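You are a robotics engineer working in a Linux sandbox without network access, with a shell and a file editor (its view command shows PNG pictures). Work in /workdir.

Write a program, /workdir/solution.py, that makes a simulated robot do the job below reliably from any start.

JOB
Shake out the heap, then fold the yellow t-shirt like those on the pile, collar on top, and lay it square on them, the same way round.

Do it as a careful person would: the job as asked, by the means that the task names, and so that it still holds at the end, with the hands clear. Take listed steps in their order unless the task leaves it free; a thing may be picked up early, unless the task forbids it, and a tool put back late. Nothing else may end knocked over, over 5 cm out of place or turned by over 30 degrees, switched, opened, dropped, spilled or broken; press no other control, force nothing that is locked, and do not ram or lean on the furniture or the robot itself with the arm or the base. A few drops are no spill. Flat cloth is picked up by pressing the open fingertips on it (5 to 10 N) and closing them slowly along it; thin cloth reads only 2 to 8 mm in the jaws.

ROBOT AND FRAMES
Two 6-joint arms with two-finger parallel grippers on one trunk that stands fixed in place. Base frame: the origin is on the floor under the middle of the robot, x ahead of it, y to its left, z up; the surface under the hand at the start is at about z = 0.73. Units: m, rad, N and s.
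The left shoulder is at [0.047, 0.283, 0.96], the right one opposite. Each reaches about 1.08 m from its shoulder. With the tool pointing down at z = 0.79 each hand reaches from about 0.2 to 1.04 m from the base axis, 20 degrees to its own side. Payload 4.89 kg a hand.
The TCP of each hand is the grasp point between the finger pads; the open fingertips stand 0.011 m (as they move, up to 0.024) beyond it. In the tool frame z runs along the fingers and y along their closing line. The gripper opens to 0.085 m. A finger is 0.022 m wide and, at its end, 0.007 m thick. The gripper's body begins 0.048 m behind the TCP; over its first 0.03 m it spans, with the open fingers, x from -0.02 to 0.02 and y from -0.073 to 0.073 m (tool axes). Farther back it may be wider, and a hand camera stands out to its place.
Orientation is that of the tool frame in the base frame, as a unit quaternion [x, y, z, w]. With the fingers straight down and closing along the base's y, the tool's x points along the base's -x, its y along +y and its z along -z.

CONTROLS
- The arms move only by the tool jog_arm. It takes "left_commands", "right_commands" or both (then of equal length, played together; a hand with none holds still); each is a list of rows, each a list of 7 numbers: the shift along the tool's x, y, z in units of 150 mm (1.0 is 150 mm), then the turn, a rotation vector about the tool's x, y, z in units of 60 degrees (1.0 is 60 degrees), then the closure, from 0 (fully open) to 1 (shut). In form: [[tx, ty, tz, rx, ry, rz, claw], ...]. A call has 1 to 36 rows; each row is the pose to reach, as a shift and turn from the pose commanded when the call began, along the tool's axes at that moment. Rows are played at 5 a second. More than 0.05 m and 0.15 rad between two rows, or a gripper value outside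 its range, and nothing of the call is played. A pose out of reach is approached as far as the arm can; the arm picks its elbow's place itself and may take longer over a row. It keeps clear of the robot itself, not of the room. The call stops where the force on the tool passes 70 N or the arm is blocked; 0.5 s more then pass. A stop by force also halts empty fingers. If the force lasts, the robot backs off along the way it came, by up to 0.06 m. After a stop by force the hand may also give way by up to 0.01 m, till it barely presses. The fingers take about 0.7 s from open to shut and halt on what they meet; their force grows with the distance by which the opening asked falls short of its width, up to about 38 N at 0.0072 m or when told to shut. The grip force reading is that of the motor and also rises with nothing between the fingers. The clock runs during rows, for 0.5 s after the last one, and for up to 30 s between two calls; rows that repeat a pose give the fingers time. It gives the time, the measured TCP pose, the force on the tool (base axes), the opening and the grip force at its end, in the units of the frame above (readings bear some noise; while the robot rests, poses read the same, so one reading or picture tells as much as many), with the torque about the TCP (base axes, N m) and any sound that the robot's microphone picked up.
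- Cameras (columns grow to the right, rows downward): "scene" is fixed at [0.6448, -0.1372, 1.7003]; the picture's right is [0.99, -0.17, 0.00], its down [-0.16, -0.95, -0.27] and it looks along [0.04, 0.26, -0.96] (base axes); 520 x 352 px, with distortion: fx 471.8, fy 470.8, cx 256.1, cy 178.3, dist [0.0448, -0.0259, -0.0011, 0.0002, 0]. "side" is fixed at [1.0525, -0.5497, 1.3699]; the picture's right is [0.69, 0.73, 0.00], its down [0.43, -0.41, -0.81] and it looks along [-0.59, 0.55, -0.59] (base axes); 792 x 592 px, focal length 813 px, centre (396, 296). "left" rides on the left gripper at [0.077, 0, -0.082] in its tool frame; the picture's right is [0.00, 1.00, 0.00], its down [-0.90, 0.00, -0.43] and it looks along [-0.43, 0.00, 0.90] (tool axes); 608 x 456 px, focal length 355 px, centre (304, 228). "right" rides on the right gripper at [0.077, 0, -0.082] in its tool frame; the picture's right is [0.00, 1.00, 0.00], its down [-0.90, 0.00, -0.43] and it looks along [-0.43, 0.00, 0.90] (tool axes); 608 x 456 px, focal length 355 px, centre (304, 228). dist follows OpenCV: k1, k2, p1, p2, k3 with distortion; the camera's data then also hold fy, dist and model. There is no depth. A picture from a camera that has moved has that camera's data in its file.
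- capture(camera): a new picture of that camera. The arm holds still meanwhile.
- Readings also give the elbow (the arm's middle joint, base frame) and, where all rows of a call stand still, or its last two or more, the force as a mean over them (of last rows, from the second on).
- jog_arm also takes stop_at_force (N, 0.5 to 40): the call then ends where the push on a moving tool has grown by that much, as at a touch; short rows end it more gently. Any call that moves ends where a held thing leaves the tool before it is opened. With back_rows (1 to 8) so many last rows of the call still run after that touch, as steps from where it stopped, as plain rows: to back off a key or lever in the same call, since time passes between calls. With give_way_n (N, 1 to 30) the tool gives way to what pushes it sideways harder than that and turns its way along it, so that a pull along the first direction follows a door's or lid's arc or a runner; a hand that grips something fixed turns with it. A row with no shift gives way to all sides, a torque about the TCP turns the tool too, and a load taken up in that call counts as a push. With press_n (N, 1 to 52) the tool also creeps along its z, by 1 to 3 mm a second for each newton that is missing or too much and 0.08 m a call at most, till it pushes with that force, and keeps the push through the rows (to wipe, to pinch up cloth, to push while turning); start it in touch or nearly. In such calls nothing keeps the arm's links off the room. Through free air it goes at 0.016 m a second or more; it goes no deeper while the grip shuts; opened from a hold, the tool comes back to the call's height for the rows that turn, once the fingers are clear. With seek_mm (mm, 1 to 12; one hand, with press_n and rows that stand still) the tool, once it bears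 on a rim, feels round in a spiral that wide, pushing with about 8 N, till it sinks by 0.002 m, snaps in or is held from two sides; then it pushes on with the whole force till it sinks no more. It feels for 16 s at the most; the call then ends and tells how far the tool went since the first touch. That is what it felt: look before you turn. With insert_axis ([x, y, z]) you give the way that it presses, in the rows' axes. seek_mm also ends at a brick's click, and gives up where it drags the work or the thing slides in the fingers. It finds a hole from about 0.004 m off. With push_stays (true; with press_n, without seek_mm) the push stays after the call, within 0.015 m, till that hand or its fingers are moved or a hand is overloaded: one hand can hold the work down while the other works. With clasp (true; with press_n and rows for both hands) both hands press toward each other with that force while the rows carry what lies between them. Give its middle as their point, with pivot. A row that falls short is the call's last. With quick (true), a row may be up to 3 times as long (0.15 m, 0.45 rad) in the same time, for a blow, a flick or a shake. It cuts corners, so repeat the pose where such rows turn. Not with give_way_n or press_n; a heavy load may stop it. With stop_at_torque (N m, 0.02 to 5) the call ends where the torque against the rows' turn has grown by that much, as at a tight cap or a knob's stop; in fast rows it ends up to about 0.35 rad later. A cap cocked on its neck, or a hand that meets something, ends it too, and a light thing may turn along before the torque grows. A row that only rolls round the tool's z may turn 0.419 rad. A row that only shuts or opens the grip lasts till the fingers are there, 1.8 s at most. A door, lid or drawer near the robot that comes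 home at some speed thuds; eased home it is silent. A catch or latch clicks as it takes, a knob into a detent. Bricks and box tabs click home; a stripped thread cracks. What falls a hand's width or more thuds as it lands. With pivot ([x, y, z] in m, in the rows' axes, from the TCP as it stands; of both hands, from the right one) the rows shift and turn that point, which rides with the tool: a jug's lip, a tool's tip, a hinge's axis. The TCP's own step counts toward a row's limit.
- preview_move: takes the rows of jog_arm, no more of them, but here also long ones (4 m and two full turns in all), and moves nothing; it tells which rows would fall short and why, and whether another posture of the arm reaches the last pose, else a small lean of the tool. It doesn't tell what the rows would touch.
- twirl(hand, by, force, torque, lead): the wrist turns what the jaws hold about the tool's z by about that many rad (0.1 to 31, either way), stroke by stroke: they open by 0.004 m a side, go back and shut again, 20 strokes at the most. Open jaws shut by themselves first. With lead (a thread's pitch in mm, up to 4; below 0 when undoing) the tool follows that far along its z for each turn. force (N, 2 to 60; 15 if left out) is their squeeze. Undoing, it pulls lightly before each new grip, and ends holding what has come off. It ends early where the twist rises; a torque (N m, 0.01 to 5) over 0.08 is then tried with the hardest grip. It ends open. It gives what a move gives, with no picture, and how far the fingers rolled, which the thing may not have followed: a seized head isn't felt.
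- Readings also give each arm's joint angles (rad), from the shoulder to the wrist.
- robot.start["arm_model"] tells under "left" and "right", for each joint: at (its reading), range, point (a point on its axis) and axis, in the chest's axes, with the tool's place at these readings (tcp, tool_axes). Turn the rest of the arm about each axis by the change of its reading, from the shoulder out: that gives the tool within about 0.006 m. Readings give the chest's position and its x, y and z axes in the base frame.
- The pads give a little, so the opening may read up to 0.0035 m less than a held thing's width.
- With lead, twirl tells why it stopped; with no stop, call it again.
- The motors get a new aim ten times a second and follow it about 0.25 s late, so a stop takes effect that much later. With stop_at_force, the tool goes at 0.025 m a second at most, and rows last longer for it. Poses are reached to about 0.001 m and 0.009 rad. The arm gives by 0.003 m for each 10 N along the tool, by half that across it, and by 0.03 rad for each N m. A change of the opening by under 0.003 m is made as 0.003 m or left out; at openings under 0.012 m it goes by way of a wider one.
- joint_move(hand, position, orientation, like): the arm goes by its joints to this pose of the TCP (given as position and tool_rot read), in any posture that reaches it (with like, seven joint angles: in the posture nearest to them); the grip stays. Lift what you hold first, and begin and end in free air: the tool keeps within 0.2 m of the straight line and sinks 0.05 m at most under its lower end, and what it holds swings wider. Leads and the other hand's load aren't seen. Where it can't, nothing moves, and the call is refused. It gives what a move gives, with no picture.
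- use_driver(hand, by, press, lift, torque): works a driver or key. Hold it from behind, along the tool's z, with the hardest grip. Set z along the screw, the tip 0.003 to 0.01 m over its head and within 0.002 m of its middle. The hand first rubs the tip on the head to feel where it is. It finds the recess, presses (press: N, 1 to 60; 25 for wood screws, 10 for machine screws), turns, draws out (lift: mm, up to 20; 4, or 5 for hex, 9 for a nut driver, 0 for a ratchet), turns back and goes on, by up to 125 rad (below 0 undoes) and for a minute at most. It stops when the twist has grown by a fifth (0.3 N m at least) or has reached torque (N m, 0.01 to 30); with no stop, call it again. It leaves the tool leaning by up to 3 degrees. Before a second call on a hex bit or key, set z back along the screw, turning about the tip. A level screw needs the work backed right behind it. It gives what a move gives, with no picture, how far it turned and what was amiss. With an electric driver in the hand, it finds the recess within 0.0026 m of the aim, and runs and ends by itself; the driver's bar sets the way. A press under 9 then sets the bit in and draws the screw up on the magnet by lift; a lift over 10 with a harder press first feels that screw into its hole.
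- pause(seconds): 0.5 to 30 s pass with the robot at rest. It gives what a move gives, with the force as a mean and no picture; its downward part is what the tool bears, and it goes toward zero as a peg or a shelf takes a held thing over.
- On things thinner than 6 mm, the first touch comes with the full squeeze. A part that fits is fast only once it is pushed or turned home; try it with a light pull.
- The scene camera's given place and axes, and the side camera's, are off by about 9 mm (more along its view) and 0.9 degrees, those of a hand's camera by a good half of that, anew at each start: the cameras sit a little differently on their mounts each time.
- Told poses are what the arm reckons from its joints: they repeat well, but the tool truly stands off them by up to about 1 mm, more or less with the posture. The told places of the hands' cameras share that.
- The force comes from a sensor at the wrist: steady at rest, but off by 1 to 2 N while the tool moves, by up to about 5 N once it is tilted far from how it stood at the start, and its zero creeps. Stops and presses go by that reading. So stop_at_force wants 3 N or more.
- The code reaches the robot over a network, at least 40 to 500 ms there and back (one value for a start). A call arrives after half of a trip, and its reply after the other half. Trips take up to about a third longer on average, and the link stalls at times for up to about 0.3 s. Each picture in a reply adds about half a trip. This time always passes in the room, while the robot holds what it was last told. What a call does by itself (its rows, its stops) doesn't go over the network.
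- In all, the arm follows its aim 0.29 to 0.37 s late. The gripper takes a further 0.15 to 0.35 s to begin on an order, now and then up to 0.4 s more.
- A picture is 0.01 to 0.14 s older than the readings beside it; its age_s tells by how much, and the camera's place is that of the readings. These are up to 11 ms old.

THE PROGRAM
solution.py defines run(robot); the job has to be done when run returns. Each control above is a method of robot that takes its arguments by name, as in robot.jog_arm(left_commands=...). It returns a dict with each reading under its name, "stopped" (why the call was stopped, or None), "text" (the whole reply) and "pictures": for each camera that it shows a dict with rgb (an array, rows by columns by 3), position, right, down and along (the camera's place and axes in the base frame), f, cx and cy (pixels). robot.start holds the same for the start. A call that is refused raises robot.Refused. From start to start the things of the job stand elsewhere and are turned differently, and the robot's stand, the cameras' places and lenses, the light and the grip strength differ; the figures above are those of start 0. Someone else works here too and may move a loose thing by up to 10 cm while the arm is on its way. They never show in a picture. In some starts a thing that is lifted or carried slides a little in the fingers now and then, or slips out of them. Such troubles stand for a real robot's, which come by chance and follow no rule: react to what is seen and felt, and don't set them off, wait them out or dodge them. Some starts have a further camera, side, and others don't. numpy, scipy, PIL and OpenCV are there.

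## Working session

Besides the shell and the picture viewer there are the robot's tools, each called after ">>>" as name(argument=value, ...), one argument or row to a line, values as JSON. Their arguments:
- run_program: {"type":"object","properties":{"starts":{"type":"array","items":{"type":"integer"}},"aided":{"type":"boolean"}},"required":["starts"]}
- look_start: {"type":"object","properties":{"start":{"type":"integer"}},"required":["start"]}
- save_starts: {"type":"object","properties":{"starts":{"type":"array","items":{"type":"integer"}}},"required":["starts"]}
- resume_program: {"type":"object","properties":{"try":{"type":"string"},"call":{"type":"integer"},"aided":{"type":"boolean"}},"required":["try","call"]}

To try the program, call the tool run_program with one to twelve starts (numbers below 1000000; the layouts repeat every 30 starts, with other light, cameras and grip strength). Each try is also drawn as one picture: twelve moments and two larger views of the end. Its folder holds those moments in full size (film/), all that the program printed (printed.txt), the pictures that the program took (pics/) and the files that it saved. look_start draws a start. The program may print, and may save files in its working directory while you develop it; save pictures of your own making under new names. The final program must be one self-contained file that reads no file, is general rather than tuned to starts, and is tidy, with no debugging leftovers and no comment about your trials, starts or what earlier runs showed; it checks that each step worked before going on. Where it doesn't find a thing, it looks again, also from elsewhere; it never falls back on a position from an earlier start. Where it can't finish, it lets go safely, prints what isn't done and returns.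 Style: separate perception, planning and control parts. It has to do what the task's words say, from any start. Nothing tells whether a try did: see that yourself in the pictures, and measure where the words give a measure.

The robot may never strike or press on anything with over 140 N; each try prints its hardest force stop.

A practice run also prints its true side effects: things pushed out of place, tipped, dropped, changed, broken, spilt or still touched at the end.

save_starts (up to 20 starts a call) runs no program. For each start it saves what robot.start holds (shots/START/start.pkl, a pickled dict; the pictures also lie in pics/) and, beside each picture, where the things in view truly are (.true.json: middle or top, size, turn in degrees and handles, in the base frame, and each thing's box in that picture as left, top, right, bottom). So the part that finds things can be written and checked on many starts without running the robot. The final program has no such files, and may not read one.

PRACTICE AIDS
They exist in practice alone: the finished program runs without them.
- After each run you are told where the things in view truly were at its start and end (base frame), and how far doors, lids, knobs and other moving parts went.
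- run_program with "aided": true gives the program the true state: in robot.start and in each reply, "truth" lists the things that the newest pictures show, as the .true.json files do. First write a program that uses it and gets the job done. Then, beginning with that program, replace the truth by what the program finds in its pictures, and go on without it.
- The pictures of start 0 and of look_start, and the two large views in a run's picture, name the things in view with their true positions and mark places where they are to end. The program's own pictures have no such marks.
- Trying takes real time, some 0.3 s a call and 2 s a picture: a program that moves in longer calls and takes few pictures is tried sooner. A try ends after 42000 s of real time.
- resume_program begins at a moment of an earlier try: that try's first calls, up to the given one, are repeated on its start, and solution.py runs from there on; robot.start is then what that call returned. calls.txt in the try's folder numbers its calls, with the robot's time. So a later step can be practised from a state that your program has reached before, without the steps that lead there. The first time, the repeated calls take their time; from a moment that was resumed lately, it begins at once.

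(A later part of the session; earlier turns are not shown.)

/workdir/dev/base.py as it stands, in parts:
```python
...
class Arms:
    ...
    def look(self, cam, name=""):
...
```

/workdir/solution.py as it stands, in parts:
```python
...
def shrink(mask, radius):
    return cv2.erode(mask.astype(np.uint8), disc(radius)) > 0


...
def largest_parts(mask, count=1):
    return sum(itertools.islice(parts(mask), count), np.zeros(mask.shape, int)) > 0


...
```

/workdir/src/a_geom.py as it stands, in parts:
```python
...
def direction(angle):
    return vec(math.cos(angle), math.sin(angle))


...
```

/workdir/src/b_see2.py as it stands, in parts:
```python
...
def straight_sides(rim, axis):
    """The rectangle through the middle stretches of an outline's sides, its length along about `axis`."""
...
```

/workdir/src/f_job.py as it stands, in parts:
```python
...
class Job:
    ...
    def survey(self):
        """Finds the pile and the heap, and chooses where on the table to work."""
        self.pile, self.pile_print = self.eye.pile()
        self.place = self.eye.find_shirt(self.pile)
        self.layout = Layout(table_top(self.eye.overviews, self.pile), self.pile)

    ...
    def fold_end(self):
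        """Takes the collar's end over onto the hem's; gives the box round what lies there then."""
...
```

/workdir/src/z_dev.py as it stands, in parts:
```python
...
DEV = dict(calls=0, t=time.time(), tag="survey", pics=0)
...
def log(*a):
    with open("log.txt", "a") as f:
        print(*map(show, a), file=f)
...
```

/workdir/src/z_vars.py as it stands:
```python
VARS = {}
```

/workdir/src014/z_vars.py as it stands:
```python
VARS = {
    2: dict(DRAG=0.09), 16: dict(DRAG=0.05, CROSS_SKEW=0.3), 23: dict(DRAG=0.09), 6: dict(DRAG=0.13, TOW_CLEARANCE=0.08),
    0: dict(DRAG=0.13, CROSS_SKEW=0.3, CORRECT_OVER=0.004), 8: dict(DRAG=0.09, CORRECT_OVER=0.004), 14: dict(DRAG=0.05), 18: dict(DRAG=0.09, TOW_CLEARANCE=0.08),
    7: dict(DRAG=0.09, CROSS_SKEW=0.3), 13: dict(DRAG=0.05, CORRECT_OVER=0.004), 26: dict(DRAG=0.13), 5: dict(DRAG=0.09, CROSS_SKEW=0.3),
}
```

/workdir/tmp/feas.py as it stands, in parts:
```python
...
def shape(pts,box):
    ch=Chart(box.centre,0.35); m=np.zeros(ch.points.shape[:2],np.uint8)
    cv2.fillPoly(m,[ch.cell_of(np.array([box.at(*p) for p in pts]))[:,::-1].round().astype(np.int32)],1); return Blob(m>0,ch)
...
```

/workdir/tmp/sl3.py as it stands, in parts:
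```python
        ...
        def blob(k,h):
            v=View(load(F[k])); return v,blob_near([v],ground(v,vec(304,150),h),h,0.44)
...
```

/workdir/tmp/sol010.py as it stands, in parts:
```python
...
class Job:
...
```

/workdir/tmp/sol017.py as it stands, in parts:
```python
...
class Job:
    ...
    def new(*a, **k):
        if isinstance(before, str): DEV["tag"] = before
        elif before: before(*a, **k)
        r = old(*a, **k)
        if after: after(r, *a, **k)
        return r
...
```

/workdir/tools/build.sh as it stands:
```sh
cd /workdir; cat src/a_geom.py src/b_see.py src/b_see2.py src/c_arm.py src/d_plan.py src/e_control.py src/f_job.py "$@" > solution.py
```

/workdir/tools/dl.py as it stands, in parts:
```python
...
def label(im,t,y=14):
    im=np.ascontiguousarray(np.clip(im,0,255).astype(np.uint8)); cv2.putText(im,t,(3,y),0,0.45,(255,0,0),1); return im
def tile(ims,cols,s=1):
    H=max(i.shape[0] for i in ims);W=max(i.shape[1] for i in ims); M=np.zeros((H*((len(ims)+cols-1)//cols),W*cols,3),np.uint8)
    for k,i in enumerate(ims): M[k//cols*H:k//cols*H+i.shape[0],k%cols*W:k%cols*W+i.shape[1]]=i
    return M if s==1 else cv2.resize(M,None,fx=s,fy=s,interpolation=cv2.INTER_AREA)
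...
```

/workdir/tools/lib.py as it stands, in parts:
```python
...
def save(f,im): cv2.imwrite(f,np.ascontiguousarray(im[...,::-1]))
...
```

>>> run_program(
  starts=[3012,3019,4022,4033,4036,4039,4042,4044,4045,4046,4048,4049],
  aided=false,
)

```text
start 3012: the program ran to its end; ended at 189 s after 67 calls; force stops 0; side effects: none; picture: runs/027_start3012/film.png
truly, at the start (base frame, m): yellow t-shirt middle [0.732, -0.088, 0.762], its own corners (two of the hem, then the upper outer ends) [[0.661, -0.124, 0.731], [0.724, -0.087, 0.731], [0.817, -0.159, 0.731], [0.651, -0.04, 0.731]], the middle of its top edge [0.818, -0.075, 0.735], 20% lying open; red tape gun middle [0.656, 0.374, 0.759], turned 10.0 degrees; folded yellow t-shirt middle [0.536, -0.664, 0.769], turned -78.0 degrees
truly, at the end (base frame, m): yellow t-shirt middle [0.533, -0.673, 0.795], its own corners (two of the hem, then the upper outer ends) [[0.584, -0.596, 0.796], [0.584, -0.665, 0.795], [0.551, -0.726, 0.797], [0.553, -0.707, 0.801]], the middle of its top edge [0.646, -0.659, 0.781], 27% lying open; red tape gun middle [0.656, 0.374, 0.759], turned 10.0 degrees; folded yellow t-shirt middle [0.535, -0.664, 0.769], turned -78.0 degrees; folded yellow t-shirt middle [0.54, -0.657, 0.748], turned -81.0 degrees; pile board middle [0.54, -0.659, 0.734], turned -79.0 degrees
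The shirt lies folded on the pile.

start 3019: the program ran to its end; ended at 159 s after 67 calls; force stops 0; side effects: none; picture: runs/027_start3019/film.png
truly, at the start (base frame, m): yellow t-shirt middle [0.645, -0.088, 0.762], its own corners (two of the hem, then the upper outer ends) [[0.568, -0.107, 0.731], [0.638, -0.086, 0.731], [0.712, -0.176, 0.731], [0.577, -0.023, 0.731]], the middle of its top edge [0.732, -0.094, 0.735], 20% lying open; red tape gun middle [0.606, 0.374, 0.759], turned 10.0 degrees; folded yellow t-shirt middle [0.47, -0.641, 0.769], turned -69.0 degrees; folded yellow t-shirt middle [0.472, -0.633, 0.748], turned -71.0 degrees; pile board middle [0.473, -0.634, 0.734], turned -70.0 degrees
truly, at the end (base frame, m): yellow t-shirt middle [0.465, -0.645, 0.793], its own corners (two of the hem, then the upper outer ends) [[0.518, -0.587, 0.791], [0.532, -0.648, 0.797], [0.495, -0.721, 0.781], [0.491, -0.631, 0.799]], the middle of its top edge [0.577, -0.616, 0.781], 29% lying open; red tape gun middle [0.606, 0.374, 0.759], turned 10.0 degrees; folded yellow t-shirt middle [0.469, -0.641, 0.769], turned -69.0 degrees; folded yellow t-shirt middle [0.472, -0.633, 0.748], turned -71.0 degrees; pile board middle [0.473, -0.634, 0.734], turned -70.0 degrees
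The shirt lies folded on the pile.

start 4022: the program ran to its end; ended at 195 s after 68 calls; force stops 0; side effects: none; picture: runs/027_start4022/film.png
truly, at the start (base frame, m): yellow t-shirt middle [0.856, -0.179, 0.762], its own corners (two of the hem, then the upper outer ends) [[0.778, -0.192, 0.731], [0.849, -0.176, 0.731], [0.915, -0.273, 0.731], [0.794, -0.108, 0.731]], the middle of its top edge [0.941, -0.194, 0.735], 20% lying open; red tape gun middle [0.806, 0.274, 0.759], turned 10.0 degrees
truly, at the end (base frame, m): yellow t-shirt middle [0.734, -0.72, 0.795], its own corners (two of the hem, then the upper outer ends) [[0.805, -0.709, 0.797], [0.77, -0.779, 0.798], [0.765, -0.702, 0.794], [0.767, -0.734, 0.805]], the middle of its top edge [0.832, -0.775, 0.781], 28% lying open; folded yellow t-shirt middle [0.738, -0.722, 0.769], turned -111.0 degrees; folded yellow t-shirt middle [0.746, -0.719, 0.748], turned -113.0 degrees; pile board middle [0.745, -0.72, 0.734], turned -112.0 degrees; red tape gun middle [0.806, 0.274, 0.759], turned 10.0 degrees
The shirt lies folded on the pile.

start 4033: the program ran to its end; ended at 187 s after 67 calls; force stops 0; side effects: none; picture: runs/027_start4033/film.png
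truly, at the start (base frame, m): yellow t-shirt middle [0.613, -0.012, 0.762], its own corners (two of the hem, then the upper outer ends) [[0.535, 0.0, 0.731], [0.607, -0.007, 0.731], [0.641, -0.119, 0.731], [0.575, 0.074, 0.731]], the middle of its top edge [0.69, -0.052, 0.735], 20% lying open; red tape gun middle [0.606, 0.474, 0.759], turned 10.0 degrees; folded yellow t-shirt middle [0.532, -0.525, 0.769], turned -61.0 degrees; folded yellow t-shirt middle [0.534, -0.517, 0.748], turned -63.0 degrees; pile board middle [0.535, -0.519, 0.734], turned -62.0 degrees
truly, at the end (base frame, m): yellow t-shirt middle [0.529, -0.534, 0.794], its own corners (two of the hem, then the upper outer ends) [[0.581, -0.478, 0.791], [0.585, -0.543, 0.792], [0.552, -0.549, 0.797], [0.571, -0.538, 0.809]], the middle of its top edge [0.636, -0.482, 0.781], 29% lying open; folded yellow t-shirt middle [0.532, -0.526, 0.769], turned -61.0 degrees; red tape gun middle [0.606, 0.474, 0.759], turned 10.0 degrees; folded yellow t-shirt middle [0.534, -0.518, 0.748], turned -63.0 degrees; pile board middle [0.535, -0.519, 0.734], turned -62.0 degrees
The shirt lies folded on the pile.

start 4036: the program ran to its end; ended at 214 s after 85 calls; force stops 0; side effects: none; picture: runs/027_start4036/film.png
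truly, at the start (base frame, m): yellow t-shirt middle [0.736, -0.216, 0.762], its own corners (two of the hem, then the upper outer ends) [[0.659, -0.199, 0.731], [0.731, -0.21, 0.731], [0.757, -0.324, 0.731], [0.704, -0.127, 0.731]], the middle of its top edge [0.811, -0.26, 0.735], 21% lying open; red tape gun middle [0.756, 0.224, 0.759], turned 10.0 degrees
truly, at the end (base frame, m): yellow t-shirt middle [0.689, -0.89, 0.794], its own corners (two of the hem, then the upper outer ends) [[0.722, -0.839, 0.799], [0.747, -0.896, 0.795], [0.717, -0.932, 0.789], [0.716, -0.929, 0.8]], the middle of its top edge [0.798, -0.867, 0.781], 27% lying open; folded yellow t-shirt middle [0.696, -0.885, 0.769], turned -76.0 degrees; folded yellow t-shirt middle [0.7, -0.877, 0.748], turned -78.0 degrees; pile board middle [0.7, -0.879, 0.734], turned -77.0 degrees; red tape gun middle [0.756, 0.224, 0.759], turned 10.0 degrees
Looking again, as a hand has no cloth.
The shirt lies folded on the pile.

start 4039: the program ran to its end; ended at 170 s after 67 calls; force stops 0; side effects: none; picture: runs/027_start4039/film.png
truly, at the start (base frame, m): yellow t-shirt middle [0.645, -0.088, 0.762], its own corners (two of the hem, then the upper outer ends) [[0.568, -0.108, 0.731], [0.638, -0.086, 0.731], [0.712, -0.176, 0.731], [0.577, -0.023, 0.731]], the middle of its top edge [0.732, -0.095, 0.735], 20% lying open; red tape gun middle [0.606, 0.374, 0.759], turned 10.0 degrees; folded yellow t-shirt middle [0.469, -0.641, 0.769], turned -69.0 degrees; folded yellow t-shirt middle [0.472, -0.633, 0.748], turned -71.0 degrees
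truly, at the end (base frame, m): yellow t-shirt middle [0.468, -0.647, 0.793], its own corners (two of the hem, then the upper outer ends) [[0.521, -0.585, 0.788], [0.54, -0.653, 0.795], [0.495, -0.62, 0.785], [0.5, -0.669, 0.802]], the middle of its top edge [0.571, -0.619, 0.781], 28% lying open; red tape gun middle [0.606, 0.374, 0.759], turned 10.0 degrees; folded yellow t-shirt middle [0.469, -0.641, 0.769], turned -69.0 degrees; folded yellow t-shirt middle [0.472, -0.633, 0.748], turned -71.0 degrees; pile board middle [0.472, -0.635, 0.734], turned -70.0 degrees
The shirt lies folded on the pile.

start 4042: the program ran to its end; ended at 168 s after 67 calls; force stops 0; side effects: none; picture: runs/027_start4042/film.png
truly, at the start (base frame, m): yellow t-shirt middle [0.689, -0.05, 0.762], its own corners (two of the hem, then the upper outer ends) [[0.612, -0.07, 0.731], [0.682, -0.048, 0.731], [0.757, -0.137, 0.731], [0.62, 0.014, 0.731]], the middle of its top edge [0.776, -0.055, 0.735], 21% lying open; red tape gun middle [0.606, 0.374, 0.759], turned 10.0 degrees
truly, at the end (base frame, m): yellow t-shirt middle [0.411, -0.689, 0.794], its own corners (two of the hem, then the upper outer ends) [[0.513, -0.638, 0.807], [0.495, -0.713, 0.796], [0.406, -0.716, 0.791], [0.411, -0.686, 0.791]], the middle of its top edge [0.506, -0.679, 0.788], 25% lying open; red tape gun middle [0.606, 0.374, 0.759], turned 10.0 degrees; folded yellow t-shirt middle [0.43, -0.689, 0.769], turned -88.0 degrees; folded yellow t-shirt middle [0.436, -0.682, 0.748], turned -91.0 degrees; pile board middle [0.435, -0.684, 0.734], turned -90.0 degrees
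The shirt lies folded on the pile.

start 4044: the program ran to its end; ended at 176 s after 67 calls; force stops 0; side effects: none; picture: runs/027_start4044/film.png
truly, at the start (base frame, m): yellow t-shirt middle [0.6, -0.017, 0.762], its own corners (two of the hem, then the upper outer ends) [[0.526, 0.011, 0.731], [0.596, -0.01, 0.731], [0.606, -0.127, 0.731], [0.581, 0.076, 0.731]], the middle of its top edge [0.668, -0.07, 0.735], 20% lying open; red tape gun middle [0.606, 0.474, 0.759], turned 10.0 degrees
truly, at the end (base frame, m): yellow t-shirt middle [0.532, -0.571, 0.795], its own corners (two of the hem, then the upper outer ends) [[0.585, -0.522, 0.794], [0.59, -0.58, 0.797], [0.57, -0.634, 0.786], [0.535, -0.568, 0.785]], the middle of its top edge [0.64, -0.537, 0.781], 27% lying open; folded yellow t-shirt middle [0.535, -0.569, 0.769], turned -72.0 degrees; red tape gun middle [0.606, 0.474, 0.759], turned 10.0 degrees; folded yellow t-shirt middle [0.538, -0.561, 0.748], turned -74.0 degrees; pile board middle [0.538, -0.563, 0.734], turned -73.0 degrees
The shirt lies folded on the pile.

start 4045: the program ran to its end; ended at 167 s after 67 calls; force stops 0; side effects: none; picture: runs/027_start4045/film.png
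truly, at the start (base frame, m): yellow t-shirt middle [0.794, -0.018, 0.762], its own corners (two of the hem, then the upper outer ends) [[0.717, 0.001, 0.731], [0.788, -0.012, 0.731], [0.812, -0.127, 0.731], [0.764, 0.072, 0.731]], the middle of its top edge [0.867, -0.064, 0.735], 21% lying open; red tape gun middle [0.756, 0.474, 0.759], turned 10.0 degrees; folded yellow t-shirt middle [0.621, -0.564, 0.769], turned -104.0 degrees; folded yellow t-shirt middle [0.628, -0.559, 0.748], turned -106.0 degrees; pile board middle [0.627, -0.56, 0.734], turned -105.0 degrees
truly, at the end (base frame, m): yellow t-shirt middle [0.612, -0.553, 0.793], its own corners (two of the hem, then the upper outer ends) [[0.687, -0.506, 0.794], [0.658, -0.591, 0.794], [0.604, -0.59, 0.789], [0.666, -0.562, 0.792]], the middle of its top edge [0.723, -0.599, 0.781], 30% lying open; folded yellow t-shirt middle [0.621, -0.564, 0.769], turned -104.0 degrees; folded yellow t-shirt middle [0.628, -0.559, 0.748], turned -106.0 degrees; pile board middle [0.627, -0.56, 0.734], turned -105.0 degrees; red tape gun middle [0.756, 0.474, 0.759], turned 10.0 degrees
The shirt lies folded on the pile.

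start 4046: the program ran to its end; ended at 184 s after 70 calls; force stops 0; side effects: none; picture: runs/027_start4046/film.png
truly, at the start (base frame, m): yellow t-shirt middle [0.611, -0.135, 0.762], its own corners (two of the hem, then the upper outer ends) [[0.538, -0.166, 0.731], [0.603, -0.134, 0.731], [0.69, -0.212, 0.731], [0.533, -0.081, 0.731]], the middle of its top edge [0.697, -0.128, 0.735], 21% lying open; red tape gun middle [0.656, 0.324, 0.759], turned 10.0 degrees
truly, at the end (base frame, m): yellow t-shirt middle [0.608, -0.782, 0.793], its own corners (two of the hem, then the upper outer ends) [[0.672, -0.764, 0.798], [0.657, -0.823, 0.792], [0.629, -0.82, 0.796], [0.643, -0.833, 0.808]], the middle of its top edge [0.722, -0.803, 0.78], 29% lying open; red tape gun middle [0.656, 0.324, 0.759], turned 10.0 degrees; pile board middle [0.618, -0.779, 0.734], turned -104.0 degrees
The shirt lies folded on the pile.

start 4048: the program ran to its end; ended at 187 s after 67 calls; force stops 0; side effects: none; picture: runs/027_start4048/film.png
truly, at the start (base frame, m): yellow t-shirt middle [0.708, 0.085, 0.762], its own corners (two of the hem, then the upper outer ends) [[0.631, 0.103, 0.731], [0.703, 0.091, 0.731], [0.728, -0.023, 0.731], [0.677, 0.174, 0.731]], the middle of its top edge [0.783, 0.04, 0.735], 20% lying open; red tape gun middle [0.656, 0.524, 0.759], turned 10.0 degrees
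truly, at the end (base frame, m): yellow t-shirt middle [0.476, -0.623, 0.795], its own corners (two of the hem, then the upper outer ends) [[0.541, -0.568, 0.787], [0.529, -0.653, 0.796], [0.481, -0.663, 0.794], [0.476, -0.567, 0.795]], the middle of its top edge [0.588, -0.616, 0.781], 27% lying open; folded yellow t-shirt middle [0.48, -0.623, 0.769], turned -84.0 degrees; folded yellow t-shirt middle [0.485, -0.616, 0.748], turned -86.0 degrees; pile board middle [0.485, -0.618, 0.734], turned -85.0 degrees; red tape gun middle [0.656, 0.524, 0.759], turned 10.0 degrees
The shirt lies folded on the pile.

start 4049: the program ran to its end; ended at 189 s after 67 calls; force stops 0; side effects: none; picture: runs/027_start4049/film.png
truly, at the start (base frame, m): yellow t-shirt middle [0.713, -0.05, 0.762], its own corners (two of the hem, then the upper outer ends) [[0.634, -0.045, 0.731], [0.707, -0.046, 0.731], [0.75, -0.154, 0.731], [0.669, 0.033, 0.731]], the middle of its top edge [0.793, -0.083, 0.735], 20% lying open; red tape gun middle [0.656, 0.424, 0.759], turned 10.0 degrees
truly, at the end (base frame, m): yellow t-shirt middle [0.567, -0.71, 0.793], its own corners (two of the hem, then the upper outer ends) [[0.644, -0.674, 0.794], [0.616, -0.751, 0.795], [0.579, -0.78, 0.787], [0.58, -0.737, 0.803]], the middle of its top edge [0.671, -0.725, 0.769], 27% lying open; folded yellow t-shirt middle [0.552, -0.717, 0.769], turned -98.0 degrees; red tape gun middle [0.656, 0.424, 0.759], turned 10.0 degrees; pile board middle [0.578, -0.704, 0.734], turned -97.0 degrees
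The shirt lies folded on the pile.
```

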